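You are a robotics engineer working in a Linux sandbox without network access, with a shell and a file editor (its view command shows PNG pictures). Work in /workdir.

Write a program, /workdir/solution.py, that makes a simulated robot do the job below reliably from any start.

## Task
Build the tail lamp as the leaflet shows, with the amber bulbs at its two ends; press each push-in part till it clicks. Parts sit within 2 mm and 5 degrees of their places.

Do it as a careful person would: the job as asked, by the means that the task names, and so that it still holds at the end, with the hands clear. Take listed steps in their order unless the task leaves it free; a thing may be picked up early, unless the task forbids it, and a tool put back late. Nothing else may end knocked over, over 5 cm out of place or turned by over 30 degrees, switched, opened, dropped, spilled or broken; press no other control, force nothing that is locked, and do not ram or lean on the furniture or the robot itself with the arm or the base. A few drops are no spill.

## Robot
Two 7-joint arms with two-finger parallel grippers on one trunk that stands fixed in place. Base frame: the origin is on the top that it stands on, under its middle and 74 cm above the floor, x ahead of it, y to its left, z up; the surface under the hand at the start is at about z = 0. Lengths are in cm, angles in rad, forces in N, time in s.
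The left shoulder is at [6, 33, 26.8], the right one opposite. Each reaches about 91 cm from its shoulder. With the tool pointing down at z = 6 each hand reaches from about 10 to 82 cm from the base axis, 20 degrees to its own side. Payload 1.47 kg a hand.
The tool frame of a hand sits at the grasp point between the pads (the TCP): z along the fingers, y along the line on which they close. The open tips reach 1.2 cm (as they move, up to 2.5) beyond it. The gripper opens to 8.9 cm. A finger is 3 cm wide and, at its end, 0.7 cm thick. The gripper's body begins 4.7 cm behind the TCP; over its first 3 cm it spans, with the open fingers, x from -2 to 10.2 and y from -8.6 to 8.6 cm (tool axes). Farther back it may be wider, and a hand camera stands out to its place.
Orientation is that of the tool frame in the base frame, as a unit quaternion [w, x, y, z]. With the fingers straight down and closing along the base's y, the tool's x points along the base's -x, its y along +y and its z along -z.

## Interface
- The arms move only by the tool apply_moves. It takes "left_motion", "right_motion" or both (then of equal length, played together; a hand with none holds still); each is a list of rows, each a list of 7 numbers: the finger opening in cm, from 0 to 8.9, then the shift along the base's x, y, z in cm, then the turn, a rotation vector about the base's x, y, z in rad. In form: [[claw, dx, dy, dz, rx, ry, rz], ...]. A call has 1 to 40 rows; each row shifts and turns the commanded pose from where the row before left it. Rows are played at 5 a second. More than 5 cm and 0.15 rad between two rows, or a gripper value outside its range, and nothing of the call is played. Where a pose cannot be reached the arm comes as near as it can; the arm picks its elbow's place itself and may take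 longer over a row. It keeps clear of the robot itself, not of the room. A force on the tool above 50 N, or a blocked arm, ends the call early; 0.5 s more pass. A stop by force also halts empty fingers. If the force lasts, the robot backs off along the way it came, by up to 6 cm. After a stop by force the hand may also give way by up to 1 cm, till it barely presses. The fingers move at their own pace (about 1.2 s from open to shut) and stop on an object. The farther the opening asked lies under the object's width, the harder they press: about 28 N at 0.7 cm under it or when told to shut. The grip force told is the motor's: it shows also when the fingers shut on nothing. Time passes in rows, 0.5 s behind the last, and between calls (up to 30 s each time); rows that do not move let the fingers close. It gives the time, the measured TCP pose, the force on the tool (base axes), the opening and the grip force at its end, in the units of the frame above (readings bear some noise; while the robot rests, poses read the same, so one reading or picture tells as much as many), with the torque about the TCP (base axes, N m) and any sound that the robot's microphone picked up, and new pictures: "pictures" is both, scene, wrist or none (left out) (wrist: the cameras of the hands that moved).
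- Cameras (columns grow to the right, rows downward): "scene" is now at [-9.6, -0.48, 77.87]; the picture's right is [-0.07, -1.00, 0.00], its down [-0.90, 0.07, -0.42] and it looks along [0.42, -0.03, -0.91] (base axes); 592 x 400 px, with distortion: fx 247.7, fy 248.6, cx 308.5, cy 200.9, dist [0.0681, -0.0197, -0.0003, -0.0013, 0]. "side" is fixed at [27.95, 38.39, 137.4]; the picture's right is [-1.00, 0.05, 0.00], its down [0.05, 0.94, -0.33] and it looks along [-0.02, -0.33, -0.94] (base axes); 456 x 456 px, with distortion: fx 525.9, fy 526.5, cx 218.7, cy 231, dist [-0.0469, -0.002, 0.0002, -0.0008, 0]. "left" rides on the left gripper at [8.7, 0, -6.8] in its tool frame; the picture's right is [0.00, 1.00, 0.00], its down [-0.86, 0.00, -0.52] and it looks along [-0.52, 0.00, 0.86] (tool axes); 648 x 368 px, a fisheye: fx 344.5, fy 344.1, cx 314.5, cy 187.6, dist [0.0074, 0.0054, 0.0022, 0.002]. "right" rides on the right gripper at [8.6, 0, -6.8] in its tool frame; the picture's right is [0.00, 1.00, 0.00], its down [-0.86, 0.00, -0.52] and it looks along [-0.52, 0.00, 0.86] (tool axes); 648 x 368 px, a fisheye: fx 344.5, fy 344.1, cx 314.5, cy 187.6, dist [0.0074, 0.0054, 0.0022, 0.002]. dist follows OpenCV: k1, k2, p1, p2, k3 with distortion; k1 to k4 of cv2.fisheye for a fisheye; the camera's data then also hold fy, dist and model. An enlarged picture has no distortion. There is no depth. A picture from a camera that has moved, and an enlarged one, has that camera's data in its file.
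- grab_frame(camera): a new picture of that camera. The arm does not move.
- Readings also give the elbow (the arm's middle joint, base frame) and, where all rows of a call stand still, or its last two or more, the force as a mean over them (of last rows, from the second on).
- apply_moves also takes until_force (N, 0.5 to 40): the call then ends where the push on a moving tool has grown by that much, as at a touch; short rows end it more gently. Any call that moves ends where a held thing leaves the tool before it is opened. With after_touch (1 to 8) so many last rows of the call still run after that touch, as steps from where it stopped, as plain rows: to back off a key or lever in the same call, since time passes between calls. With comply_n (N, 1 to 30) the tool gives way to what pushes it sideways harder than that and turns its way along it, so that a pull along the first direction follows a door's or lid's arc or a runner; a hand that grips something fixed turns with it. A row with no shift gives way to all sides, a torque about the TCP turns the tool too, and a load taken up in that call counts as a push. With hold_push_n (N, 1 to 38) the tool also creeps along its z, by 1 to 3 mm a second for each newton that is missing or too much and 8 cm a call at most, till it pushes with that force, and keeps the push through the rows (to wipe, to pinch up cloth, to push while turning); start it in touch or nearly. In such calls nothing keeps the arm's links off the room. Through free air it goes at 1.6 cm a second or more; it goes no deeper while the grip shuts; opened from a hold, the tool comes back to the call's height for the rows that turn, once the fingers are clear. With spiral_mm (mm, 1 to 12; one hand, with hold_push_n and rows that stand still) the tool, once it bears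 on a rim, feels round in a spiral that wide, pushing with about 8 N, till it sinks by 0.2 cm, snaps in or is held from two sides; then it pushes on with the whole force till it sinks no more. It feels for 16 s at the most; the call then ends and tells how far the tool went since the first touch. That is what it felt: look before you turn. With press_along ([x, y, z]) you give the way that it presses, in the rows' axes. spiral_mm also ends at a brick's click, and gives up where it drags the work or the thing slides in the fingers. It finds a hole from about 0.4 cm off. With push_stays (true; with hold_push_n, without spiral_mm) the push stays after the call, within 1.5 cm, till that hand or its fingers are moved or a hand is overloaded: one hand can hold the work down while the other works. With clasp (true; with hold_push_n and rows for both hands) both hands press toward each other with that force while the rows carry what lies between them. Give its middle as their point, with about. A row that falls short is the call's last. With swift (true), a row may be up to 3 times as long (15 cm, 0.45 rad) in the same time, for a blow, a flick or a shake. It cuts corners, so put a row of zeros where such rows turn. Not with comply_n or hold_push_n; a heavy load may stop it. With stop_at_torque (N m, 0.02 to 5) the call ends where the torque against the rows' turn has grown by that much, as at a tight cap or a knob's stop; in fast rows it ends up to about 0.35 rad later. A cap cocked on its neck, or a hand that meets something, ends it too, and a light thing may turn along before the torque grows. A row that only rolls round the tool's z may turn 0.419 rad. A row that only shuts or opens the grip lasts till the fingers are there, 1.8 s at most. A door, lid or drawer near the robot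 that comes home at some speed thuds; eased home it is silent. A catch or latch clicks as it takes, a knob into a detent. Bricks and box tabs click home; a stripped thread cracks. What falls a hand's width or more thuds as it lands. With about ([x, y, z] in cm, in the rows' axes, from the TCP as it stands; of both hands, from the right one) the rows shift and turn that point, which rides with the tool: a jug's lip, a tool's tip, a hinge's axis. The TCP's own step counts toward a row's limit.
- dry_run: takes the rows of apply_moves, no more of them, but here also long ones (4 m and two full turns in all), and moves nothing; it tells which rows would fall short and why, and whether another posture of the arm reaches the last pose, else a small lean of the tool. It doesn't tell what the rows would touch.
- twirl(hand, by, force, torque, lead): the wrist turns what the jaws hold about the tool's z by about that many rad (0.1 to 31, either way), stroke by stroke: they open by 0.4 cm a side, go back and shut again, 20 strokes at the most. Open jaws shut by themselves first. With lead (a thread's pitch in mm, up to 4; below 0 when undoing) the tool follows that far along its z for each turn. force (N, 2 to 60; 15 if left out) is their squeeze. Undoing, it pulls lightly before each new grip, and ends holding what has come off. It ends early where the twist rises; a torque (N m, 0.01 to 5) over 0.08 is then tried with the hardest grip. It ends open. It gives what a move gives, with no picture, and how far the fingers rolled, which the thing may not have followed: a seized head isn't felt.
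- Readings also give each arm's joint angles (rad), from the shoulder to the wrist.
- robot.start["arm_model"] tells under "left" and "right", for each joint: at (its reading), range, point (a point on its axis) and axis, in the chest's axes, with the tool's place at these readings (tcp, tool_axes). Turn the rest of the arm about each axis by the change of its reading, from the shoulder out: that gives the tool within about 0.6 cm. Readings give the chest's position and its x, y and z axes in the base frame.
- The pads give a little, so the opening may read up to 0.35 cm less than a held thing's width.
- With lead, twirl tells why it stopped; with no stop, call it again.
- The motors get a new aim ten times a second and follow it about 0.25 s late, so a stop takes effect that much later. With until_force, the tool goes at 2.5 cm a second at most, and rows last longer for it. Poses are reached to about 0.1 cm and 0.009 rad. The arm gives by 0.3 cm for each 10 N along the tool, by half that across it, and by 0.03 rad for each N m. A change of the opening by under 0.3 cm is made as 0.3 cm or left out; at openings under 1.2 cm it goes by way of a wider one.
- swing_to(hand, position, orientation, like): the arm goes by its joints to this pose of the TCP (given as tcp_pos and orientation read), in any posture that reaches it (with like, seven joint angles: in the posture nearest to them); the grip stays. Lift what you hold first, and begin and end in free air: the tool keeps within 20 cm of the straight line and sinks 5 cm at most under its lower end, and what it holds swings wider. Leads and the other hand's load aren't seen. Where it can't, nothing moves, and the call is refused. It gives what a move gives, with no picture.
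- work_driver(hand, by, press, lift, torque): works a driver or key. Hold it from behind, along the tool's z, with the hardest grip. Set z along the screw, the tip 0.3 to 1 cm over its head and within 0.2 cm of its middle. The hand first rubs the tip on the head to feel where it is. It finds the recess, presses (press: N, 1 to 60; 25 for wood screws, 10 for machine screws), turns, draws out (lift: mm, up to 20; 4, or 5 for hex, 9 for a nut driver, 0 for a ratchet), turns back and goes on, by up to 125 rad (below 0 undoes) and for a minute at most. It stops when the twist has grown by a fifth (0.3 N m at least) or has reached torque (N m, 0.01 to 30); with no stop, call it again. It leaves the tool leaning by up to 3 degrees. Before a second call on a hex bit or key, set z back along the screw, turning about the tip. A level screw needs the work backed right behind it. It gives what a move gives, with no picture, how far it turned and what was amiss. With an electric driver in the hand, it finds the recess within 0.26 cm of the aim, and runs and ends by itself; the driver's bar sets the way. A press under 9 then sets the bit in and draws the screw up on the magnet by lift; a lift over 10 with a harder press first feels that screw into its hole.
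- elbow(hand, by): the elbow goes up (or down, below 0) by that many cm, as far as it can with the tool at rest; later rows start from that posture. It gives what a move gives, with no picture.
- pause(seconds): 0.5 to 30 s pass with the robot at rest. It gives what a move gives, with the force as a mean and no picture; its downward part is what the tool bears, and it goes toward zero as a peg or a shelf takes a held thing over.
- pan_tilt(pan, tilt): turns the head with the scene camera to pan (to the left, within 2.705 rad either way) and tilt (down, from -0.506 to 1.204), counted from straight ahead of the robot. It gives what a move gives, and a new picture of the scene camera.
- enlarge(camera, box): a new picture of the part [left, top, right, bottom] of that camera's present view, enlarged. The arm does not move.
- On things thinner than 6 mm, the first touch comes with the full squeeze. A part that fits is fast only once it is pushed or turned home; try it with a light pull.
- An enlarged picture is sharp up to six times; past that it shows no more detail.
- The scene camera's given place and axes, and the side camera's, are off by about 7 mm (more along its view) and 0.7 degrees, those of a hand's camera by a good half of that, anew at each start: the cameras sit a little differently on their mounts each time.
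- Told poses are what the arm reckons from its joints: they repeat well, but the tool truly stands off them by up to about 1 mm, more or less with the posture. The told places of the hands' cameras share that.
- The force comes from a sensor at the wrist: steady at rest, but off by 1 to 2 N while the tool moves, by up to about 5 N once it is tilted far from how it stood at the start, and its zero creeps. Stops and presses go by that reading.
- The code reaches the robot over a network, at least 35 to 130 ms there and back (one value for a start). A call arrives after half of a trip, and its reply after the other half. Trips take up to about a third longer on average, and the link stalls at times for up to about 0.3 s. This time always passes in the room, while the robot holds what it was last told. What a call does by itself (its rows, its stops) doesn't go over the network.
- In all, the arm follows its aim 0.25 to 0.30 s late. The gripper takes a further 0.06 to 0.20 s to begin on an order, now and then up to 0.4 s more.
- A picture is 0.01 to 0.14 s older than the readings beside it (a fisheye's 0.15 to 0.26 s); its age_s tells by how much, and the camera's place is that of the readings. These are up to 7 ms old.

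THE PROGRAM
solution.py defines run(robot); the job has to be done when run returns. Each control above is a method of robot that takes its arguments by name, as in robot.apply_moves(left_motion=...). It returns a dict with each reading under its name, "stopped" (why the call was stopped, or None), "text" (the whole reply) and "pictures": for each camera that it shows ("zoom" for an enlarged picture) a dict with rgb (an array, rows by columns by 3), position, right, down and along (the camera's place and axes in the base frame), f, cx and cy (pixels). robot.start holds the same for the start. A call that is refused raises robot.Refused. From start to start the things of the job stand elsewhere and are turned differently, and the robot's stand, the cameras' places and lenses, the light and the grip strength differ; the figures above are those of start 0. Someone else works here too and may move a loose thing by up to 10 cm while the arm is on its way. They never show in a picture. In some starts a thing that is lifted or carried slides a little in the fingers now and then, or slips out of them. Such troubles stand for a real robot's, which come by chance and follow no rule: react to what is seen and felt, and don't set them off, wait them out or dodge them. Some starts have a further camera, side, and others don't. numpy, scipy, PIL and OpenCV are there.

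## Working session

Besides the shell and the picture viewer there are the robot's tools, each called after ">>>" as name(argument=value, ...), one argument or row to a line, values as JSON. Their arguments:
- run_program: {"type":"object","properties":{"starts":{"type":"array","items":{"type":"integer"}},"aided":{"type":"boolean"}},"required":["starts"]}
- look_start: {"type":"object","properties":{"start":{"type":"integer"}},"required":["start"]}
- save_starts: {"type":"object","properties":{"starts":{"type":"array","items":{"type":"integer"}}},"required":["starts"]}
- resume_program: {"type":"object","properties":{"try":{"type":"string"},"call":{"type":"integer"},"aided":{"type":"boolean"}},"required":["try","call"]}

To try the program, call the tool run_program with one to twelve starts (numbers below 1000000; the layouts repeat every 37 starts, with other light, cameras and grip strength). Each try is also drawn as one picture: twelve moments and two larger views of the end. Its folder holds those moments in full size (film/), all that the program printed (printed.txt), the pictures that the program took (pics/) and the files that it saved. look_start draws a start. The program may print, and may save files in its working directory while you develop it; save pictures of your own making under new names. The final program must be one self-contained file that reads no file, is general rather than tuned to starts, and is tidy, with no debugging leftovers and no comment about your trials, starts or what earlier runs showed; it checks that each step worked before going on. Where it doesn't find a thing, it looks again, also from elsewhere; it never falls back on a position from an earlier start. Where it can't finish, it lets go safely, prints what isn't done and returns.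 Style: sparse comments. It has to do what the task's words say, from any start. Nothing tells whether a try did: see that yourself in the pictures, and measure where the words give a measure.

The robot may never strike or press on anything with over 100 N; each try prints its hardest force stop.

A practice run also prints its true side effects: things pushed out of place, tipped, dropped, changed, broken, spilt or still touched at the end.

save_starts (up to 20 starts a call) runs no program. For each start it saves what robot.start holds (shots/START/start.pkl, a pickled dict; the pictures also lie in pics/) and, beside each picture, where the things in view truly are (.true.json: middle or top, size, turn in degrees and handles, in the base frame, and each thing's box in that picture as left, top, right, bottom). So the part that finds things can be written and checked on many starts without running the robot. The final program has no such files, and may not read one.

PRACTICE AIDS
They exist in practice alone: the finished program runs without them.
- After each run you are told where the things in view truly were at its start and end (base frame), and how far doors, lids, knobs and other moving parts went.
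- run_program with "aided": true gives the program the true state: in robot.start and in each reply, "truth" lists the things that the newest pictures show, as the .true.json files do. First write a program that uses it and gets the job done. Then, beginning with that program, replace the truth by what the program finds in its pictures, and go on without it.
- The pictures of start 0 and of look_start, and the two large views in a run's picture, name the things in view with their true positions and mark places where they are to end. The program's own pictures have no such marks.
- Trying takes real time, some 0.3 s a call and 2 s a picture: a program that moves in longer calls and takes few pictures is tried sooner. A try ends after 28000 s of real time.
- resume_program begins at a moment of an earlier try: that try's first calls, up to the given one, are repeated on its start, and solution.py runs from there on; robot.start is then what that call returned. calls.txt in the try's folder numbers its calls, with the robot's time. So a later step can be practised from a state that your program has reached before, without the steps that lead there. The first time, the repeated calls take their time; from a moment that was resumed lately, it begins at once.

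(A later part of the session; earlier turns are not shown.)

```bash
cd /workdir && cat dev/lg.sh && sh dev/lg.sh 027 114 185 372 190 | cut -c1-200 | grep -v "swing\|^< find \|^< best_twin" | head -120
```

```text
#!/bin/bash
# lg.sh run start from to [width] : log lines between two call numbers; swings hidden
awk -v a=$3 -v b=$4 '/^  [0-9]/{n=$1} n>=a && n<=b' /workdir/runs/$(printf %03d $1)_start$2/log.txt | grep -v -E "${H:-^  [0-9]+ swing . +->}|^> sits|^< sits  = False|^> inspect|^< find \[|^> work_on|^< best_twin" | sed -E 's/ +/ /g; s/\[ /[/g; s/until_force=3.5//; s/apply //; s/ [0-9.]+s$//; s/-0\.( |\])/0\1/g; s/([0-9])\.( |\])/\1\2/g' | cut -c1-${5:-200}awk: fatal: cannot open file `/workdir/runs/023_start114/log.txt' for reading: No such file or directory
```

```bash
cd /workdir && sh dev/lg.sh 27 114 195 372 190 | grep -v "^ *<[a-z].* s0\.[0-9]*>$" | head -150
```

```text
 196 l [0 0 0] -> [26.08 33.04 54.3 ] t0 F[0.4 0 0.6] w8.90 g0 
< inspect = [left [V50 V51 V52]] <amber bulb [31.54 25.39 2.77] t1 y0 s0.59>
< direct <amber bulb [31.54 25.39 2.77] t1 y0 s0.59> {[39.23 3.3 2.9 ] t0 y-82} = [1.09 {[0 0 4.61] t180 y119} 1.96 {[39.23 3.3 2.7 ] t0 y98}] pitch -0 tip [0 0 2.1] pick tilt 1
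> pick left <amber bulb [31.54 25.39 2.77] t1 y0 s0.59> {[0 0 4.61] t180 y119} 1.96
 206 l [0 0 0] -> [29.54 24.31 14.01] t0 F[0.3 0.1 0.8] w2.62 g0 
 208 l [-0.01 0 -4.35]  -> [31.53 25.4 5.56] t1 F[0.2 -0.1 0.8] w2.62 g0 
 209 l [0 0 0] -> [31.53 25.4 5.56] t1 F[0.2 -0.1 0.9] w1.15 g0 
 210 l [0 0 0] -> [31.53 25.4 5.55] t1 F[0.2 -0.1 0.8] w2.62 g0 
## Trying again: the fingers missed the amber bulb.
 211 l [0 0 4.35] -> [31.51 25.41 9.84] t1 F[0.3 -0.1 0.6] w2.62 g0 
> survey [31.54 25.39 1 ] 30
 212 l [0 0 0] -> [31.5 25.39 9.95] t1 F[0.3 0 0.5] w8.90 g0 
< survey = None 
 doubtful <reflector cup [51.62 53.83 2.27] t134 y-0 s0.29> <steel collar [50.26 16.83 3.67] t165 y80 s0.40> <grommet [28.75 33.04 0.92] t58 y-9 s0.25>
< inspect = [left [V57 V58 V59]] <amber bulb [30.12 19.33 1.86] t89 y29 s0.65>
< direct <amber bulb [30.12 19.33 1.86] t89 y29 s0.65> {[39.23 3.3 2.9 ] t0 y-82} = None
< direct <amber bulb [30.12 19.33 1.86] t89 y29 s0.65> {[39.23 3.3 2.9 ] t0 y-82} = None
> restage left <amber bulb [30.12 19.33 1.86] t89 y29 s0.65> {[-9.3 0 2.9] t0 y0}
< restage = False
> make_room left <amber bulb [30.12 19.33 1.86] t89 y29 s0.65>
< work_on = False
< inspect = [left [V60 V61 V62]] <amber bulb [34.36 11.78 0.98] t88 y4 s0.49>
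< direct <amber bulb [34.36 11.78 0.98] t88 y4 s0.49> {[39.23 3.3 2.9 ] t0 y-82} = None
< direct <amber bulb [34.36 11.78 0.98] t88 y4 s0.49> {[39.23 3.3 2.9 ] t0 y-82} = None
> restage left <amber bulb [34.36 11.78 0.98] t88 y4 s0.49> {[-9.3 0 2.9] t0 y0}
< direct <amber bulb [24.15 8.55 1.9 ] t0 y-140 s1.00> {[39.23 3.3 2.9 ] t0 y-82} = [1.06 {[0 0 4.61] t180 y-135} 1.96 {[39.23 3.3 2.7 ] t0 y-82}] pitch -0 tip [0 0 2.1] pick tilt 0
< direct <amber bulb [25.05 1.5 1.9 ] t0 y-140 s1.00> {[39.23 3.3 2.9 ] t0 y-82} = [0.99 {[0 0 4.61] t180 y-135} 1.96 {[39.23 3.3 2.7 ] t0 y-82}] pitch -0 tip [0 0 2.1] pick tilt 0
< direct <amber bulb [26.1 -5.55 1.9 ] t0 y-170 s1.00> {[39.23 3.3 2.9 ] t0 y-82} = [0.98 {[0 0 4.61] t180 y-135} 1.96 {[39.23 3.3 2.7 ] t0 y-82}] pitch -0 tip [0 0 2.1] pick tilt 0
< direct <amber bulb [27.75 -17.4 1.9 ] t0 y100 s1.00> {[39.23 3.3 2.9 ] t0 y-82} = [1.13 {[0 0 4.61] t180 y-135} 1.96 {[39.23 3.3 2.7 ] t0 y-82}] pitch -0 tip [0 0 2.1] pick tilt 0
< direct <amber bulb [26.7 -10.35 1.9 ] t0 y100 s1.00> {[39.23 3.3 2.9 ] t0 y-82} = [1.03 {[0 0 4.61] t180 y-135} 1.96 {[39.23 3.3 2.7 ] t0 y-82}] pitch -0 tip [0 0 2.1] pick tilt 0
< direct <amber bulb [25.8 -3.3 1.9] t0 y130 s1.00> {[39.23 3.3 2.9 ] t0 y-82} = [1.00 {[0 0 4.61] t180 y-135} 1.96 {[39.23 3.3 2.7 ] t0 y-82}] pitch -0 tip [0 0 2.1] pick tilt 0
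> pick left <amber bulb [34.36 11.78 0.98] t88 y4 s0.49> {[1.97 0.72 2.89] t120 y-160} 1.96
 243 l [0 0 0] -> [33.14 9.78 12.18] t0 F[0.3 0 0.6] w2.62 g0 
 245 l [0 0 -7.15]  -> [34.36 10.87 3.21] t28 F[1.7 -0.4 0.8] w2.62 g0 
 246 l [0 0 0] -> [34.36 10.87 3.21] t28 F[1.8 -0.4 0.8] w1.95 g20 
 247 l [0 0 7.74] -> [34.33 10.84 10.89] t28 F[1.5 -0.3 0.7] w1.95 g20 
> set_down left {[24.28 -6.6 2.89] t120 y30}
 249 swing_to REFUSED it found no way there; nothing moved
 251 swing_to REFUSED it found no way there; nothing moved
 252 swing_to REFUSED it found no way there; nothing moved
 254 swing_to REFUSED it found no way there; nothing moved
 255 l [-1.03 -0.87 -0.71] -> [27.21 -4.26 12.1 ] t54 F[1.5 -0.9 2.7] w1.95 g19 
 256 swing_to REFUSED it found no way there; nothing moved
 257 swing_to REFUSED it found no way there; nothing moved
 258 l [-1.45 -1.17 -0.93] -> [27.2 -4.26 12.11] t54 F[1.5 -0.9 2.6] w1.95 g20 
## Trying again: the arm did not get where it should.
> put_aside left
> set_down left {[24.04 -5.61 2.87] t120 y30}
 259 swing_to REFUSED it found no way there; nothing moved
 260 swing_to REFUSED it found no way there; nothing moved
 261 l [-1.6 -0.69 -0.97] -> [27.18 -4.26 12.09] t54 F[1.6 -0.9 2.9] w1.92 g20 
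## Putting a part down: the arm did not get where it should.
 262 l [0 0 -3]  -> [27.17 -4.26 9.03] t54 F[1.5 -0.8 2.8] w1.92 g20 
 263 l [0 0 -3]  -> [27.14 -4.31 6.09] t54 F[1.5 -0.8 3 ] w1.92 g19 
 264 l [0 0 -3]  -> [27.18 -4.3 3.14] t54 F[1.4 -0.2 5.5] w1.92 g20 
 265 l [0 0 -3]  -> [27.19 -4.33 3.15] t54 F[1.6 -0.6 4.2] w1.92 g20 STOP touch 
 266 l [0 0 0] -> [27.19 -4.33 3.14] t54 F[1.6 -0.7 2.9] w2.53 g0 
 267 l [0 0 7.69] -> [27.19 -4.32 10.82] t54 F[1.7 -0.8 3 ] w2.53 g0 
 268 l [0 0 0] -> [27.18 -4.31 10.79] t54 F[1.7 -0.9 3 ] w8.83 g0 
< inspect = [left [V63 V64 V65]] <amber bulb [29.08 -5.38 0.98] t90 y16 s1.00>
< direct <amber bulb [29.08 -5.38 0.98] t90 y16 s1.00> {[39.23 3.3 2.9 ] t0 y-82} = None
< direct <amber bulb [29.08 -5.38 0.98] t90 y16 s1.00> {[39.23 3.3 2.9 ] t0 y-82} = None
> restage left <amber bulb [29.08 -5.38 0.98] t90 y16 s1.00> {[-9.3 0 2.9] t0 y0}
< direct <amber bulb [24.15 8.55 1.9 ] t0 y-178 s1.00> {[39.23 3.3 2.9 ] t0 y-82} = [1.06 {[0 0 4.61] t180 y-135} 1.96 {[39.23 3.3 2.7 ] t0 y-82}] pitch -0 tip [0 0 2.1] pick tilt 0
< direct <amber bulb [25.05 1.5 1.9 ] t0 y152 s1.00> {[39.23 3.3 2.9 ] t0 y-82} = [1.00 {[0 0 4.61] t180 y-135} 1.96 {[39.23 3.3 2.7 ] t0 y-82}] pitch -0 tip [0 0 2.1] pick tilt 0
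< direct <amber bulb [26.1 -5.55 1.9 ] t0 y-178 s1.00> {[39.23 3.3 2.9 ] t0 y-82} = [0.99 {[0 0 4.61] t180 y-135} 1.96 {[39.23 3.3 2.7 ] t0 y-82}] pitch -0 tip [0 0 2.1] pick tilt 0
< direct <amber bulb [27.75 -17.4 1.9 ] t0 y2 s1.00> {[39.23 3.3 2.9 ] t0 y-82} = [1.14 {[0 0 4.61] t180 y-135} 1.96 {[39.23 3.3 2.7 ] t0 y-82}] pitch -0 tip [0 0 2.1] pick tilt 0
< direct <amber bulb [26.7 -10.35 1.9 ] t0 y-148 s1.00> {[39.23 3.3 2.9 ] t0 y-82} = [1.03 {[0 0 4.61] t180 y-135} 1.96 {[39.23 3.3 2.7 ] t0 y-82}] pitch -0 tip [0 0 2.1] pick tilt 0
< direct <amber bulb [25.8 -3.3 1.9] t0 y2 s1.00> {[39.23 3.3 2.9 ] t0 y-82} = [1.02 {[0 0 4.61] t180 y-135} 1.96 {[39.23 3.3 2.7 ] t0 y-82}] pitch -0 tip [0 0 2.1] pick tilt 0
> pick left <amber bulb [29.08 -5.38 0.98] t90 y16 s1.00> {[0.07 2 3.29] t120 y-92} 1.96
 279 l [0 0 0] -> [26.68 -3.18 13.08] t0 F[0.3 0.1 0.7] w2.62 g0 
 281 l [0 0 -7.27]  -> [29.47 -6.68 3.03] t30 F[1.9 -0.1 0.7] w2.62 g0 
 282 l [0 0 0] -> [29.47 -6.69 3.04] t30 F[1.9 -0.3 0.8] w1.95 g22 
 283 l [0 0 7.4] -> [29.45 -6.71 10.44] t30 F[2.1 -0.1 0.6] w1.95 g22 
> set_down left {[26.1 -7.56 3.29] t120 y90}
 286 l [0 0 -7.89]  -> [26.14 -7.56 3.19] t60 F[3.5 -0.1 2 ] w1.95 g22 STOP touch 
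 287 l [0 0 0] -> [26.14 -7.56 3.19] t60 F[3.5 -0.3 1.2] w2.91 g0 
 288 l [0 0 6.75] -> [26.06 -7.56 9.94] t60 F[3.4 -0.1 1.2] w2.91 g0 
< restage = True
< work_on = False
 289 l [0 0 0] -> [26.06 -7.56 9.92] t60 F[3.3 -0.1 1.2] w8.90 g0 
< inspect = [left [V66 V67 V68]] <amber bulb [26.12 -5.41 1.89] t0 y-0 s1.00>
< direct <amber bulb [26.12 -5.41 1.89] t0 y-0 s1.00> {[39.23 3.3 2.9 ] t0 y-82} = [0.96 {[0 0 4.61] t180 y-39} 1.96 {[39.23 3.3 2.7 ] t0 y-82}] pitch -0 tip [0 0 2.1] pick tilt 0
< direct <amber bulb [26.12 -5.41 1.89] t0 y-0 s1.00> {[39.23 3.3 2.9 ] t0 y-82} = [1.00 {[0 0 4.61] t180 y-39} 1.96 {[39.23 3.3 2.7 ] t0 y-82}] pitch -0 tip [0 0 2.1] pick tilt 0
> pick left <amber bulb [26.12 -5.41 1.89] t0 y-0 s1.00> {[0 0 4.61] t180 y-39} 1.96
 300 l [0 0 0] -> [24.21 -6.58 13.04] t0 F[0.4 0.1 1 ] w2.62 g0 
 302 l [0 0 -5.21]  -> [26.11 -5.38 4.6 ] t0 F[0.2 -0.2 0.8] w2.62 g0 
 303 l [0 0 0] -> [26.11 -5.38 4.6 ] t0 F[0.1 -0.1 0.9] w1.95 g22 
 304 l [0 0 7.32] -> [26.07 -5.42 11.92] t0 F[0.3 0 0.8] w1.95 g22 
< find_held V69 = <amber bulb [0.02 0.02 2.69] t180 y-38 s0.95> moved [-0.02 0.02 -0.02] [0 -0.01 0 ]
> insert left {[-9.3 0 2.9] t0 y0}
> line_up left {[-9.3 0 2.9] t0 y0} 0
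< find_held V70 = <amber bulb [0.02 0.02 2.69] t180 y-38 s0.95> moved [0 0 0] [0 0 0]
< refit_housing [V70] = [{[40.47 -5.92 0.01] t0 y-82} 0.87] moved [-0.05 -0.02 0.01] -0.000
< line_up = [{[39.23 3.32 7.5 ] t180 y-121} True]
 311 l [-0.03 0 -4.89]  -> [39.26 3.33 7.63] t0 F[0.2 0.3 1.2] w1.95 g22 STOP touch 
 312 l [0 0 0] hold_push_n=21 -> [39.28 3.34 7.48] t0 F[-1.4 1.5 20.3] w1.95 g22 HEARD snap 
 313 l [0 0 0] -> [39.28 3.34 7.47] t0 F[0.2 -0.2 0.7] w2.53 g0 
 314 l [0.29 -0.26 4.06] -> [39.22 3.35 10.41] t1 F[0.4 -0.1 0.8] w2.53 g0 
< insert = True
< work_on = True
 315 l [0 0 0] -> [39.22 3.33 10.4 ] t1 F[0.4 -0.2 0.7] w8.83 g0 
< inspect = [left [V71 V72 V73]] <amber bulb [30.12 19.33 1.87] t91 y29 s0.65>
< direct <amber bulb [30.12 19.33 1.87] t91 y29 s0.65> {[41.76 -15.13 2.9 ] t0 y-82} = None
< direct <amber bulb [30.12 19.33 1.87] t91 y29 s0.65> {[41.76 -15.13 2.9 ] t0 y-82} = None
> restage left <amber bulb [30.12 19.33 1.87] t91 y29 s0.65> {[9.3 0 2.9] t0 y0}
< restage = False
> make_room left <amber bulb [30.12 19.33 1.87] t91 y29 s0.65>
> shove left <amber bulb [30.12 19.33 1.87] t91 y29 s0.65>
< shove = False
## Trying again: the fingers find no way to the amber bulb.
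< inspect = [left [V74 V75 V76]] <amber bulb [30.09 19.35 1.87] t89 y30 s0.65>
< direct <amber bulb [30.09 19.35 1.87] t89 y30 s0.65> {[41.76 -15.13 2.9 ] t0 y-82} = None
< direct <amber bulb [30.09 19.35 1.87] t89 y30 s0.65> {[41.76 -15.13 2.9 ] t0 y-82} = None
> restage left <amber bulb [30.09 19.35 1.87] t89 y30 s0.65> {[9.3 0 2.9] t0 y0}
< restage = False
> make_room left <amber bulb [30.09 19.35 1.87] t89 y30 s0.65>
< work_on = False
< inspect = [left [V77 V78 V79]] <amber bulb [30.12 19.34 1.87] t90 y29 s0.65>
< direct <amber bulb [30.12 19.34 1.87] t90 y29 s0.65> {[41.76 -15.13 2.9 ] t0 y-82} = None
< direct <amber bulb [30.12 19.34 1.87] t90 y29 s0.65> {[41.76 -15.13 2.9 ] t0 y-82} = None
> restage left <amber bulb [30.12 19.34 1.87] t90 y29 s0.65> {[9.3 0 2.9] t0 y0}
< restage = False
> make_room left <amber bulb [30.12 19.34 1.87] t90 y29 s0.65>
> shove left <amber bulb [30.12 19.34 1.87] t90 y29 s0.65>
< shove = False
## Trying again: the fingers find no way to the amber bulb.
< inspect = [left [V80 V81 V82]] <amber bulb [30.12 19.33 1.85] t89 y30 s0.65>
< direct <amber bulb [30.12 19.33 1.85] t89 y30 s0.65> {[41.76 -15.13 2.9 ] t0 y-82} = None
< direct <amber bulb [30.12 19.33 1.85] t89 y30 s0.65> {[41.76 -15.13 2.9 ] t0 y-82} = None
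> restage left <amber bulb [30.12 19.33 1.85] t89 y30 s0.65> {[9.3 0 2.9] t0 y0}
< restage = False
> make_room left <amber bulb [30.12 19.33 1.85] t89 y30 s0.65>
< work_on = False
< inspect = [left [V83 V84 V85]] <amber bulb [30.12 19.33 1.86] t90 y29 s0.65>
< direct <amber bulb [30.12 19.33 1.86] t90 y29 s0.65> {[41.76 -15.13 2.9 ] t0 y-82} = None
< direct <amber bulb [30.12 19.33 1.86] t90 y29 s0.65> {[41.76 -15.13 2.9 ] t0 y-82} = None
> restage left <amber bulb [30.12 19.33 1.86] t90 y29 s0.65> {[9.3 0 2.9] t0 y0}
< restage = False
> make_room left <amber bulb [30.12 19.33 1.86] t90 y29 s0.65>
> shove left <amber bulb [30.12 19.33 1.86] t90 y29 s0.65>
< shove = False
## Trying again: the fingers find no way to the amber bulb.
< inspect = [left [V86 V87 V88]] <amber bulb [30.12 19.33 1.86] t90 y29 s0.65>
< direct <amber bulb [30.12 19.33 1.86] t90 y29 s0.65> {[41.76 -15.13 2.9 ] t0 y-82} = None
< direct <amber bulb [30.12 19.33 1.86] t90 y29 s0.65> {[41.76 -15.13 2.9 ] t0 y-82} = None
> restage left <amber bulb [30.12 19.33 1.86] t90 y29 s0.65> {[9.3 0 2.9] t0 y0}
< restage = False
> make_room left <amber bulb [30.12 19.33 1.86] t90 y29 s0.65>
< work_on = False
```

```bash
cd /workdir && python dev/lv.py 27 114:56,57,58,59 c=2 s=0.8
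```

```text
(no output)
```

View /workdir/pics/m.png

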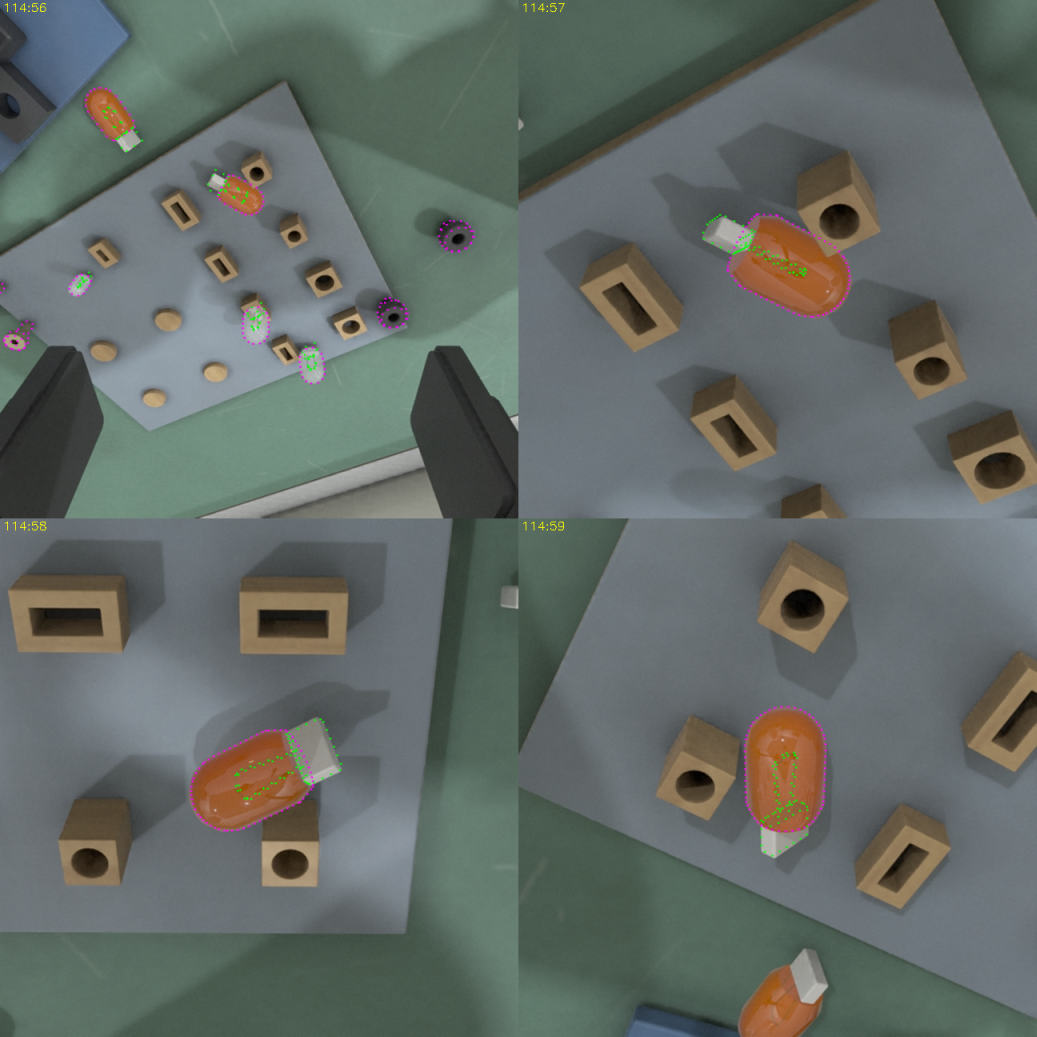

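```bash
cd /workdir && sh dev/lg.sh 27 130 270 368 170 | grep -v "^ *<[a-z].* s0\.[0-9]*>$" | grep -v "^< direct .*s1.00" | head -90
```

```text
< inspect = [left [V65 V66 V67]] <clear bulb [31.08 33.37 2.4 ] t104 y168 s0.59>
< direct <clear bulb [31.08 33.37 2.4 ] t104 y168 s0.59> {[31.33 1.53 2.9 ] t0 y162} = None
< direct <clear bulb [31.08 33.37 2.4 ] t104 y168 s0.59> {[31.33 1.53 2.9 ] t0 y162} = None
> restage left <clear bulb [31.08 33.37 2.4 ] t104 y168 s0.59> {[2.75 0 2.9 ] t0 y0}
< restage = False
> make_room left <clear bulb [31.08 33.37 2.4 ] t104 y168 s0.59>
< work_on = False
< inspect = [left [V68 V69 V70]] <clear bulb [31.05 33.61 2.15] t103 y165 s0.59>
< direct <clear bulb [31.05 33.61 2.15] t103 y165 s0.59> {[31.33 1.53 2.9 ] t0 y162} = None
< direct <clear bulb [31.05 33.61 2.15] t103 y165 s0.59> {[31.33 1.53 2.9 ] t0 y162} = None
> restage left <clear bulb [31.05 33.61 2.15] t103 y165 s0.59> {[2.75 0 2.9 ] t0 y0}
< restage = False
> make_room left <clear bulb [31.05 33.61 2.15] t103 y165 s0.59>
> shove left <clear bulb [31.05 33.61 2.15] t103 y165 s0.59>
< shove = False
## Trying again: the steel collar is not where it was.
> survey [30.85 31.27 1 ] 30
< survey = None 
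 doubtful
< inspect = [left [V78 V79 V80]] <clear bulb [30.95 33.64 1.92] t91 y-24 s0.59>
< direct <clear bulb [30.95 33.64 1.92] t91 y-24 s0.59> {[31.33 1.53 2.9 ] t0 y162} = None
< direct <clear bulb [30.95 33.64 1.92] t91 y-24 s0.59> {[31.33 1.53 2.9 ] t0 y162} = None
> restage left <clear bulb [30.95 33.64 1.92] t91 y-24 s0.59> {[2.75 0 2.9 ] t0 y0}
< restage = False
> make_room left <clear bulb [30.95 33.64 1.92] t91 y-24 s0.59>
< work_on = False
< inspect = [left [V81 V82 V83]] <clear bulb [30.93 33.63 1.91] t90 y-22 s0.59>
< direct <clear bulb [30.93 33.63 1.91] t90 y-22 s0.59> {[31.33 1.53 2.9 ] t0 y162} = None
< direct <clear bulb [30.93 33.63 1.91] t90 y-22 s0.59> {[31.33 1.53 2.9 ] t0 y162} = None
> restage left <clear bulb [30.93 33.63 1.91] t90 y-22 s0.59> {[2.75 0 2.9 ] t0 y0}
< restage = False
> make_room left <clear bulb [30.93 33.63 1.91] t90 y-22 s0.59>
> shove left <clear bulb [30.93 33.63 1.91] t90 y-22 s0.59>
< shove = False
< inspect = [left [V84 V85 V86]] <steel collar [25.44 28.23 1.56] t75 y-34 s0.61>
> restage left <steel collar [25.44 28.23 1.56] t75 y-34 s0.61>
> pick right <steel collar [25.44 28.23 1.56] t75 y-34 s0.61> {[2.07 0.45 2.33] t100 y12} 1.60
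 337 r [0 0 0] -> [26.09 -32.98 54.27] t0 F[-0.3 -0.3 -0.1] w2.28 g0 
 341 r [0 0 -6.7]  -> [24.79 28.15 3.86] t5 F[-0.2 -0.4 -0.3] w2.28 g0 
 342 r [0 0 0] -> [24.79 28.15 3.86] t5 F[-0.2 -0.4 -0.2] w1.60 g21 
 343 r [0 0 7.58] -> [24.82 28.16 11.44] t5 F[-0.4 -0.4 -0.5] w1.60 g21 
> set_down right {[25.42 -11.1 2.98] t176 y-0}
 345 r [0 0 -9.09]  -> [25.42 -11.11 3 ] t4 F[-0.3 -0.5 0.6] w1.60 g20 STOP touch 
 346 r [0 0 0] -> [25.42 -11.11 3 ] t4 F[-0.2 -0.3 -0.4] w2.60 g0 
 347 r [0 0 7.6] -> [25.42 -11.12 10.58] t4 F[-0.3 -0.3 0 ] w2.60 g0 
< restage = True
< work_on = False
< inspect = [left [V87 V88 V89]] <clear bulb [30.95 33.64 1.93] t91 y-24 s0.59>
< direct <clear bulb [30.95 33.64 1.93] t91 y-24 s0.59> {[31.33 1.53 2.9 ] t0 y162} = None
< direct <clear bulb [30.95 33.64 1.93] t91 y-24 s0.59> {[31.33 1.53 2.9 ] t0 y162} = None
> restage left <clear bulb [30.95 33.64 1.93] t91 y-24 s0.59> {[2.75 0 2.9 ] t0 y0}
< restage = False
> make_room left <clear bulb [30.95 33.64 1.93] t91 y-24 s0.59>
< work_on = False
< inspect = [left [V90 V91 V92]] <clear bulb [30.94 33.65 1.89] t90 y-22 s0.59>
< direct <clear bulb [30.94 33.65 1.89] t90 y-22 s0.59> {[31.33 1.53 2.9 ] t0 y162} = None
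< direct <clear bulb [30.94 33.65 1.89] t90 y-22 s0.59> {[31.33 1.53 2.9 ] t0 y162} = None
> restage left <clear bulb [30.94 33.65 1.89] t90 y-22 s0.59> {[2.75 0 2.9 ] t0 y0}
< restage = False
> make_room left <clear bulb [30.94 33.65 1.89] t90 y-22 s0.59>
> shove left <clear bulb [30.94 33.65 1.89] t90 y-22 s0.59>
< shove = False
## Trying again: the fingers find no way to the clear bulb.
## GAVE UP
```

```bash
cd /workdir && sh dev/lg.sh 27 123 545 700 170 | grep -v "^ *<[a-fh-z].* s0\.[0-9]*>$" | grep -v "^< direct .*s1.00" | head -90; grep -n "red lens" runs/027_start123/log.txt | grep pick
```

```text
 546 r [0 0 -5.62]  -> [27.57 -6.14 6.25] t0 F[0.2 0.4 0.7] w0.00 g22 STOP touch 
 547 r [0 0 0] hold_push_n=17.6 -> [27.58 -6.12 6.09] t0 F[-2.8 -1.6 19.5] w0.00 g22 HEARD snap 
 548 r [0 0 0] hold_push_n=32 -> [27.57 -6.13 6.07] t1 F[-2.3 -0.8 32.5] w0.00 g22 
 549 r [0.41 0.51 6.61] -> [27.37 -6.24 11.07] t0 F[0.3 0.1 -0.2] w0.00 g20 
< press = True
< work_on = True
 551 l [0 0 0] -> [26.08 33.05 54.28] t0 F[0.1 0.5 -0.3] w8.84 g0 
< inspect = [left [V111 V112 V113]] <grommet [19.24 33.64 0.9 ] t1 y0 s0.55>
< direct <grommet [19.24 33.64 0.9 ] t1 y0 s0.55> {[30.76 14.47 1.45] t0 y-83} = [3.62 {[0.59 0.21 3.68] t150 y19} 2.20 {[30.76 14.47 1.69] t0 y78}] pitch 30 tip [-0.59 -
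> pick left <grommet [19.24 33.64 0.9 ] t1 y0 s0.55> {[0.59 0.21 3.68] t150 y19} 2.20
 562 l [0 0 0] -> [20.79 32.8 12.05] t17 F[-0.8 0.7 -0.5] w2.92 g0 
 564 l [-0.01 0.02 -8.01]  -> [19.95 33.86 3.6 ] t31 F[-0.7 0.7 -1.3] w2.92 g0 
 565 l [0 0 0] -> [19.95 33.86 3.6 ] t31 F[-0.6 0.7 -1.3] w1.73 g0 
 566 l [0 0 0] -> [19.95 33.86 3.6 ] t31 F[-0.6 0.6 -1.2] w2.92 g0 
## Trying again: the fingers missed the grommet.
 567 l [0 0 8.01] -> [19.94 33.79 11.65] t31 F[-0.8 1.2 -1.5] w2.92 g0 
> survey [19.24 33.64 1 ] 30
 568 l [0 0 0] -> [19.95 33.79 11.64] t31 F[-0.9 0.9 -1.4] w8.87 g0 
< survey = None 
 <grommet [25.95 43.3 0.92] t67 y-2 s0.48>
 <grommet [34.1 33.57 0.98] t38 y-8 s0.22>
 doubtful <steel collar [36.79 27.59 3.74] t162 y79 s0.40>
< inspect = [left [V118 V119 V120]] <grommet [25.92 43.31 0.88] t67 y-1 s0.48>
< direct <grommet [25.92 43.31 0.88] t67 y-1 s0.48> {[30.76 14.47 1.45] t0 y-83} = None
< direct <grommet [25.92 43.31 0.88] t67 y-1 s0.48> {[30.76 14.47 1.45] t0 y-83} = None
> restage left <grommet [25.92 43.31 0.88] t67 y-1 s0.48> {[-14.3 0 1.45] t0 y0}
> pick left <grommet [25.92 43.31 0.88] t67 y-1 s0.48> {[-0.02 -1.39 3.04] t140 y89} 2.20
 590 l [0 0 0] -> [20.91 48.61 13.63] t23 F[0.8 -0.1 -0.8] w2.86 g0 
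 592 l [0 0 -8.64]  -> [26.01 44.69 2.89] t27 F[0.5 0.2 -1.3] w2.86 g0 
 593 l [0 0 0] -> [26.01 44.69 2.89] t27 F[0.6 0.3 -1.1] w1.90 g4 
 594 l [0 0 9.07] -> [26.02 44.71 11.93] t27 F[0.7 -0.2 -1.6] w1.90 g4 
> set_down left {[45.09 15.75 3.04] t140 y-120}
 597 l [0 0 -9.18]  -> [45.07 15.75 2.92] t40 F[0 0.5 -0.9] w1.90 g4 STOP touch 
 598 l [0 0 0] -> [45.07 15.75 2.91] t40 F[0.2 0.7 -1.4] w2.89 g0 
 599 l [0 0 8.68] -> [45.1 15.77 11.63] t40 F[-0.2 0.5 -2 ] w2.89 g0 
< restage = True
< work_on = False
 600 l [0 0 0] -> [45.09 15.77 11.61] t40 F[-0.1 0.5 -2.1] w8.87 g0 
## Trying again: the grommet is not where it was.
> survey [34.1 33.57 1 ] 30
< survey = None 
 <grommet [44.4 14.6 0.86] t0 y151 s1.00>
 <grommet [28.33 38.61 1.23] t142 y20 s0.24>
 doubtful <steel collar [36.79 27.59 3.74] t162 y79 s0.40> <grommet [28.35 33.37 0.87] t77 y-34 s0.23>
## Trying again: the grommet is not where it was.
> survey [28.33 38.61 1 ] 30
< survey = None 
 <grommet [44.4 14.6 0.86] t0 y151 s1.00>
 <grommet [28.11 33.06 0.97] t62 y-15 s0.26>
 doubtful <steel collar [36.79 27.59 3.74] t162 y79 s0.40> <grommet [40.61 23.91 1.57] t135 y137 s0.23>
## Trying again: the grommet is not where it was.
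> survey [28.11 33.06 1 ] 30
< survey = None 
 <grommet [44.4 14.6 0.86] t0 y151 s1.00>
 <grommet [34.19 23.82 1.21] t60 y15 s0.21>
 doubtful <steel collar [36.79 27.59 3.74] t162 y79 s0.40> <grommet [40.61 23.91 1.57] t135 y137 s0.23>
## Trying again: the grommet is not where it was.
> survey [34.19 23.82 1 ] 30
< survey = None 
 <grommet [44.4 14.6 0.86] t0 y151 s1.00>
 <grommet [33.94 28.75 1.4 ] t163 y159 s0.23>
 doubtful <steel collar [36.79 27.59 3.74] t162 y79 s0.40> <grommet [40.61 23.91 1.57] t135 y137 s0.23>
## GAVE UP
## Trying again: the grommet is not where it was.
> survey [33.94 28.75 1 ] 30
488:< direct <red lens [ 52.15 -31.26   3.05] t4 y67 s0.54> {[32.52  0.27  2.85] t0 y-83} = [0.25 {[0.2  0.   3.43] t180 y180} 5.80 {[32.52  0.27  2.65] t0 y-83}] pitch -0 tip [0.2 0.  1.3] pick tilt 4 0.1s
489:> pick right <red lens [ 52.15 -31.26   3.05] t4 y67 s0.54> {[0.2  0.   3.43] t180 y180} 5.80
```

```bash
cd /workdir && python dev/lv.py 27 130:65,66,67,90,91,92 123:111,114,115,116,117,121 c=4 s=0.6
```

```text
(no output)
```

View /workdir/pics/m.png

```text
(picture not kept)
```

```bash
cd /workdir && sed -n 486,520p runs/027_start123/log.txt | grep -v swing | cut -c1-190; grep -n "STOP" runs/027_start123/log.txt | grep -v "STOP touch" | cut -c1-200
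```

```text
> sits <red lens [ 52.15 -31.26   3.05] t4 y67 s0.54> {[0.   0.   2.85] t0 y0} [V85 V86 V87]
< sits  = False  0.0s
< direct <red lens [ 52.15 -31.26   3.05] t4 y67 s0.54> {[32.52  0.27  2.85] t0 y-83} = [0.25 {[0.2  0.   3.43] t180 y180} 5.80 {[32.52  0.27  2.65] t0 y-83}] pitch -0 tip [0.2 0.  1.3] pick
> pick right <red lens [ 52.15 -31.26   3.05] t4 y67 s0.54> {[0.2  0.   3.43] t180 y180} 5.80
  384 apply r [0. 0. 0.]  -> [ 48.17 -28.94  18.25] t0 F[0.  0.4 0.2] w6.49 g0   
  386 apply r [ 0.26 -0.11 -7.22] until_force=3.5 -> [ 52.03 -31.17   4.2 ] t4 F[0.3 0.4 0.1] w6.49 g0   
  387 apply r [0. 0. 0.]  -> [ 52.03 -31.16   4.22] t4 F[0.2 0.3 1.1] w5.98 g24   
  388 apply r [0.   0.   8.08]  -> [ 52.06 -31.19  12.34] t4 F[ 0.5  0.3 -0.6] w5.98 g24   
< find_held V88 = <red lens [0.01 0.01 1.12] t180 y180 s0.46> moved [-0.03  0.01 -0.05] [ 0.    0.01 -0.  ] 1.1s
> insert right {[0.   0.   2.85] t0 y0}
> line_up right {[0.   0.   2.85] t0 y0} 0
< find_held V89 = <red lens [0.01 0.01 1.12] t180 y180 s0.46> moved [0. 0. 0.] [0. 0. 0.] 1.1s
< refit_housing [V89] = [{[32.56  0.23  0.02] t0 y-83} 0.90] moved [ 0.04 -0.04  0.02] 0.001 0.1s
< line_up  = [{[32.54  0.23  6.24] t180 y97} True]  1.3s
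  395 apply r [ 0.06 -0.04 -6.34] until_force=3.5 -> [32.62  0.19  6.53] t0 F[0.3 0.2 1. ] w5.95 g24  STOP  touch 
  396 apply r [0. 0. 0.] hold_push_n=16.5 -> [32.64  0.24  6.49] t1 F[-0.4 -1.5 16. ] w5.92 g23   
  397 apply r [0. 0. 0.] hold_push_n=30 -> [32.64  0.29  6.11] t3 F[-1.   0.5 25.8] w5.85 g26   
  398 apply r [0. 0. 0.]  -> [32.48  0.39  6.08] t1 F[ 0.5  0.3 -0.1] w6.60 g0   
  399 apply r [0.37 0.47 6.6 ]  -> [32.4   0.18 11.13] t1 F[ 0.5  0.5 -0.1] w6.60 g0   
< insert  = False  1.3s
> press right red lens {[0.   0.   2.85] t0 y0}
  400 apply r [0. 0. 0.]  -> [32.41  0.19 11.12] t1 F[0.6 0.3 0.2] w0.00 g21   
  402 apply r [-0.   -0.   -2.01] until_force=3.5 -> [32.56  0.26 10.16] t0 F[0.5 0.3 0.9] w0.00 g22  STOP  touch 
  403 apply r [0. 0. 1.]  -> [32.59  0.23 11.15] t0 F[-0.1  0.   0.1] w0.00 g21   
  405 apply l [0. 0. 0.]  -> [26.12 32.99 54.27] t0 F[ 0.1  0.2 -0.2] w0.00 g22   
  407 apply l [ 0.    0.   -2.01] until_force=3.5 -> [32.62  0.23 10.03] t0 F[-0.5  0.3  0.3] w0.00 g23  STOP  touch 
  408 apply l [0. 0. 0.] hold_push_n=17.6 -> [32.6   0.2   9.92] t0 F[-0.2  0.8  1. ] w0.00 g22  STOP  the force on the tool passed its limit at 50 N (the readings are from 
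  409 apply l [0.   0.   1.13]  -> [32.61  0.1  11.  ] t0 F[-0.2  0.3 -0.4] w0.00 g23   
92:  76 apply l [-0.03 -0.04 -5.04] until_force=3.5 -> [31.49  9.48  6.16] t0 F[-0.1  0.5  0.7] w4.73 g27  STOP  touch 
134:  110 apply l [ 0.02  0.02 -5.05] until_force=3.5 -> [32.2   3.07  6.08] t1 F[0.2 0.  0.6] w4.76 g27  STOP  touch 
176:  144 apply l [ 0.02  0.01 -5.04] until_force=3.5 -> [32.91 -2.41  6.18] t0 F[-0.1  0.3  0.2] w4.73 g27  STOP  touch 
218:  178 apply l [ 0.03 -0.08 -5.02] until_force=3.5 -> [33.79 -8.97  6.09] t0 F[0.  0.3 0.6] w4.62 g27  STOP  touch 
263:  212 apply l [-0.    0.05 -4.94] until_force=3.5 -> [31.45  9.57  7.77] t1 F[0.3 0.  0.5] w1.97 g28  STOP  touch 
297:  237 apply l [ 0.02  0.02 -5.63] until_force=3.5 -> [33.58 -8.64  7.81] t11 F[0.8 0.1 0.2] w1.97 g28  STOP  touch 
332:  263 apply l [-0.03 -0.03 -5.63] until_force=3.5 -> [32.3   3.09  7.77] t0 F[-0.2  0.2  0.8] w1.97 g28  STOP  touch 
367:  289 apply l [-0.   -0.03 -5.64] until_force=3.5 -> [32.93 -2.4   8.44] t1 F[-0.1 -0.1 -0.1] w1.90 g28  STOP  touch 
402:  315 apply l [ 0.01  0.   -5.62] until_force=3.5 -> [27.38 -0.29  6.65] t0 F[-1.  -0.3  0.1] w1.12 g20  STOP  touch 
434:  340 apply r [-0.05 -0.03 -5.69] until_force=3.5 -> [31.44  9.54  7.35] t0 F[ 0.4  0.1 -0.3] w5.81 g27  STOP  touch 
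435:  341 apply r [0. 0. 0.] hold_push_n=8 spiral_mm=3 -> [31.4   9.66  6.95] t1 F[-0.2 -0.1  1.2] w5.81 g28  STOP  it sank and bears again, or is held from two sides [-0.03, 0.06, -0.33]
469:  368 apply r [-0.07 -0.05 -6.33] until_force=3.5 -> [33.61 -8.93  6.4 ] t0 F[0.5 0.4 0. ] w5.81 g27  STOP  touch 
503:  395 apply r [ 0.06 -0.04 -6.34] until_force=3.5 -> [32.62  0.19  6.53] t0 F[0.3 0.2 1. ] w5.95 g24  STOP  touch 
512:  402 apply r [-0.   -0.   -2.01] until_force=3.5 -> [32.56  0.26 10.16] t0 F[0.5 0.3 0.9] w0.00 g22  STOP  touch 
517:  407 apply l [ 0.    0.   -2.01] until_force=3.5 -> [32.62  0.23 10.03] t0 F[-0.5  0.3  0.3] w0.00 g23  STOP  touch 
518:  408 apply l [0. 0. 0.] hold_push_n=17.6 -> [32.6   0.2   9.92] t0 F[-0.2  0.8  1. ] w0.00 g22  STOP  the force on the tool passed its limit at 50 N (the readings are from 
521:  411 apply l [ 0.    0.   -2.01] until_force=3.5 -> [32.63  0.21 10.03] t0 F[-0.3  0.8  0.4] w0.00 g22  STOP  touch 
554:  433 apply r [ 0.    0.   -9.22] until_force=3.5 -> [47.75 -2.59  3.46] t10 F[-0.1  0.3  1. ] w2.58 g28  STOP  touch 
585:  457 apply r [ 0.04  0.02 -6.38] until_force=3.5 -> [27.3  -0.37  6.74] t0 F[0.7 0.5 0.6] w4.22 g27  STOP  touch 
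617:  483 apply r [ 0.05 -0.09 -7.38] until_force=3.5 -> [26.42  5.33  5.67] t20 F[-0.1  0.4  0.4] w3.16 g28  STOP  touch 
625:  489 apply r [-0.    0.   -5.62] until_force=3.5 -> [26.26  5.4   6.21] t0 F[0.  0.4 0.9] w0.00 g22  STOP  touch 
657:  511 apply r [  0.    -0.   -10.16] until_force=3.5 -> [47.98 -9.39  2.95] t33 F[0.3 0.5 0.5] w3.20 g28  STOP  touch 
692:  540 apply r [-0.08  0.05 -7.39] until_force=3.5 -> [27.78 -6.1   5.56] t0 F[-0.5  0.3  0.5] w3.16 g27  STOP  touch 
700:  546 apply r [ 0.    0.   -5.62] until_force=3.5 -> [27.57 -6.14  6.25] t0 F[0.2 0.4 0.7] w0.00 g22  STOP  touch 
768:  597 apply l [ 0.    0.   -9.18] until_force=3.5 -> [45.07 15.75  2.92] t40 F[ 0.   0.5 -0.9] w1.90 g4  STOP  touch 
902:  726 apply l [ 0.1   0.09 -7.71] until_force=3.5 -> [ 34.44 -14.3    5.02] t0 F[-0.2  0.5  0.6] w2.11 g14  STOP  touch 
910:  732 apply l [ 0.   -0.   -6.06] until_force=3.5 -> [ 34.41 -14.27   5.7 ] t0 F[-0.1  0.3  0.3] w0.00 g22  STOP  touch 
955:  766 apply l [-0.    0.   -9.25] until_force=3.5 -> [44.97 14.78  3.99] t1 F[ 0.4  0.4 -0.1] w1.60 g20  STOP  touch 
985:  791 apply r [-0.   -0.09 -7.59] until_force=3.5 -> [30.82 14.94  5.3 ] t1 F[0.1 0.5 0.4] w1.56 g20  STOP  touch 
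1097:  867 apply l [-0.14  0.06 -7.55] until_force=3.5 -> [ 34.4  -14.32   7.07] t0 F[-0.2 -0.9 -0.5] w1.60 g28  STOP  touch 
1098:  868 apply l [0. 0. 0.] hold_push_n=8 spiral_mm=3 -> [ 34.42 -14.31   5.65] t0 F[ 0.  -0.4  0.6] w1.60 g28  STOP  it sank and bears again, or is held from two sides [0.0, 0.03, -1.39]
1106:  874 apply l [-0.    0.   -5.55] until_force=3.5 -> [ 34.32 -14.28   6.06] t0 F[ 0.3 -0.1  0.2] w0.00 g24  STOP  touch 
1141:  901 apply r [-0.05 -0.11 -6.89] until_force=3.5 -> [38.74  1.78  8.35] t15 F[-0.7  0.5  0.4] w2.79 g27  STOP  touch 
1142:  902 apply r [0. 0. 0.] hold_push_n=8 spiral_mm=3 -> [38.33  1.22  8.16] t15 F[ 0.2 -0.4  1.9] w2.75 g26  STOP  it sank and bears again, or is held from two sides [-0.41, -0.58, -0.21]
1152:  910 apply r [-0.02  0.02 -6.88] until_force=3.5 -> [38.89  1.88  8.19] t22 F[-0.5  0.5  0.4] w2.75 g26  STOP  touch 
1163:  919 apply r [-0.05  0.01 -6.93] until_force=3.5 -> [39.23  1.72  8.14] t22 F[-0.2  0.3  0.8] w2.75 g26  STOP  touch 
1173:  926 apply r [-0.   -0.   -9.25] until_force=3.5 -> [48.03 -0.54  4.79] t23 F[0.  0.8 0.3] w2.75 g27  STOP  touch 
1206:  952 apply l [ 0.12  0.16 -6.91] until_force=3.5 -> [39.25  1.    8.34] t19 F[-0.4  0.4 -0.4] w2.75 g28  STOP  touch 
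1207:  953 apply l [0. 0. 0.] hold_push_n=8 spiral_mm=3 -> [38.92  1.07  7.8 ] t19 F[ 1.1  0.1 -0.1] w2.75 g27  STOP  it sank and bears again, or is held from two sides [-0.37, 0.08, -0.53]
1215:  959 apply l [-0.   -0.   -2.71] until_force=3.5 -> [38.11  0.99  9.32] t0 F[0.2 0.7 0.2] w0.00 g23  STOP  touch 
```

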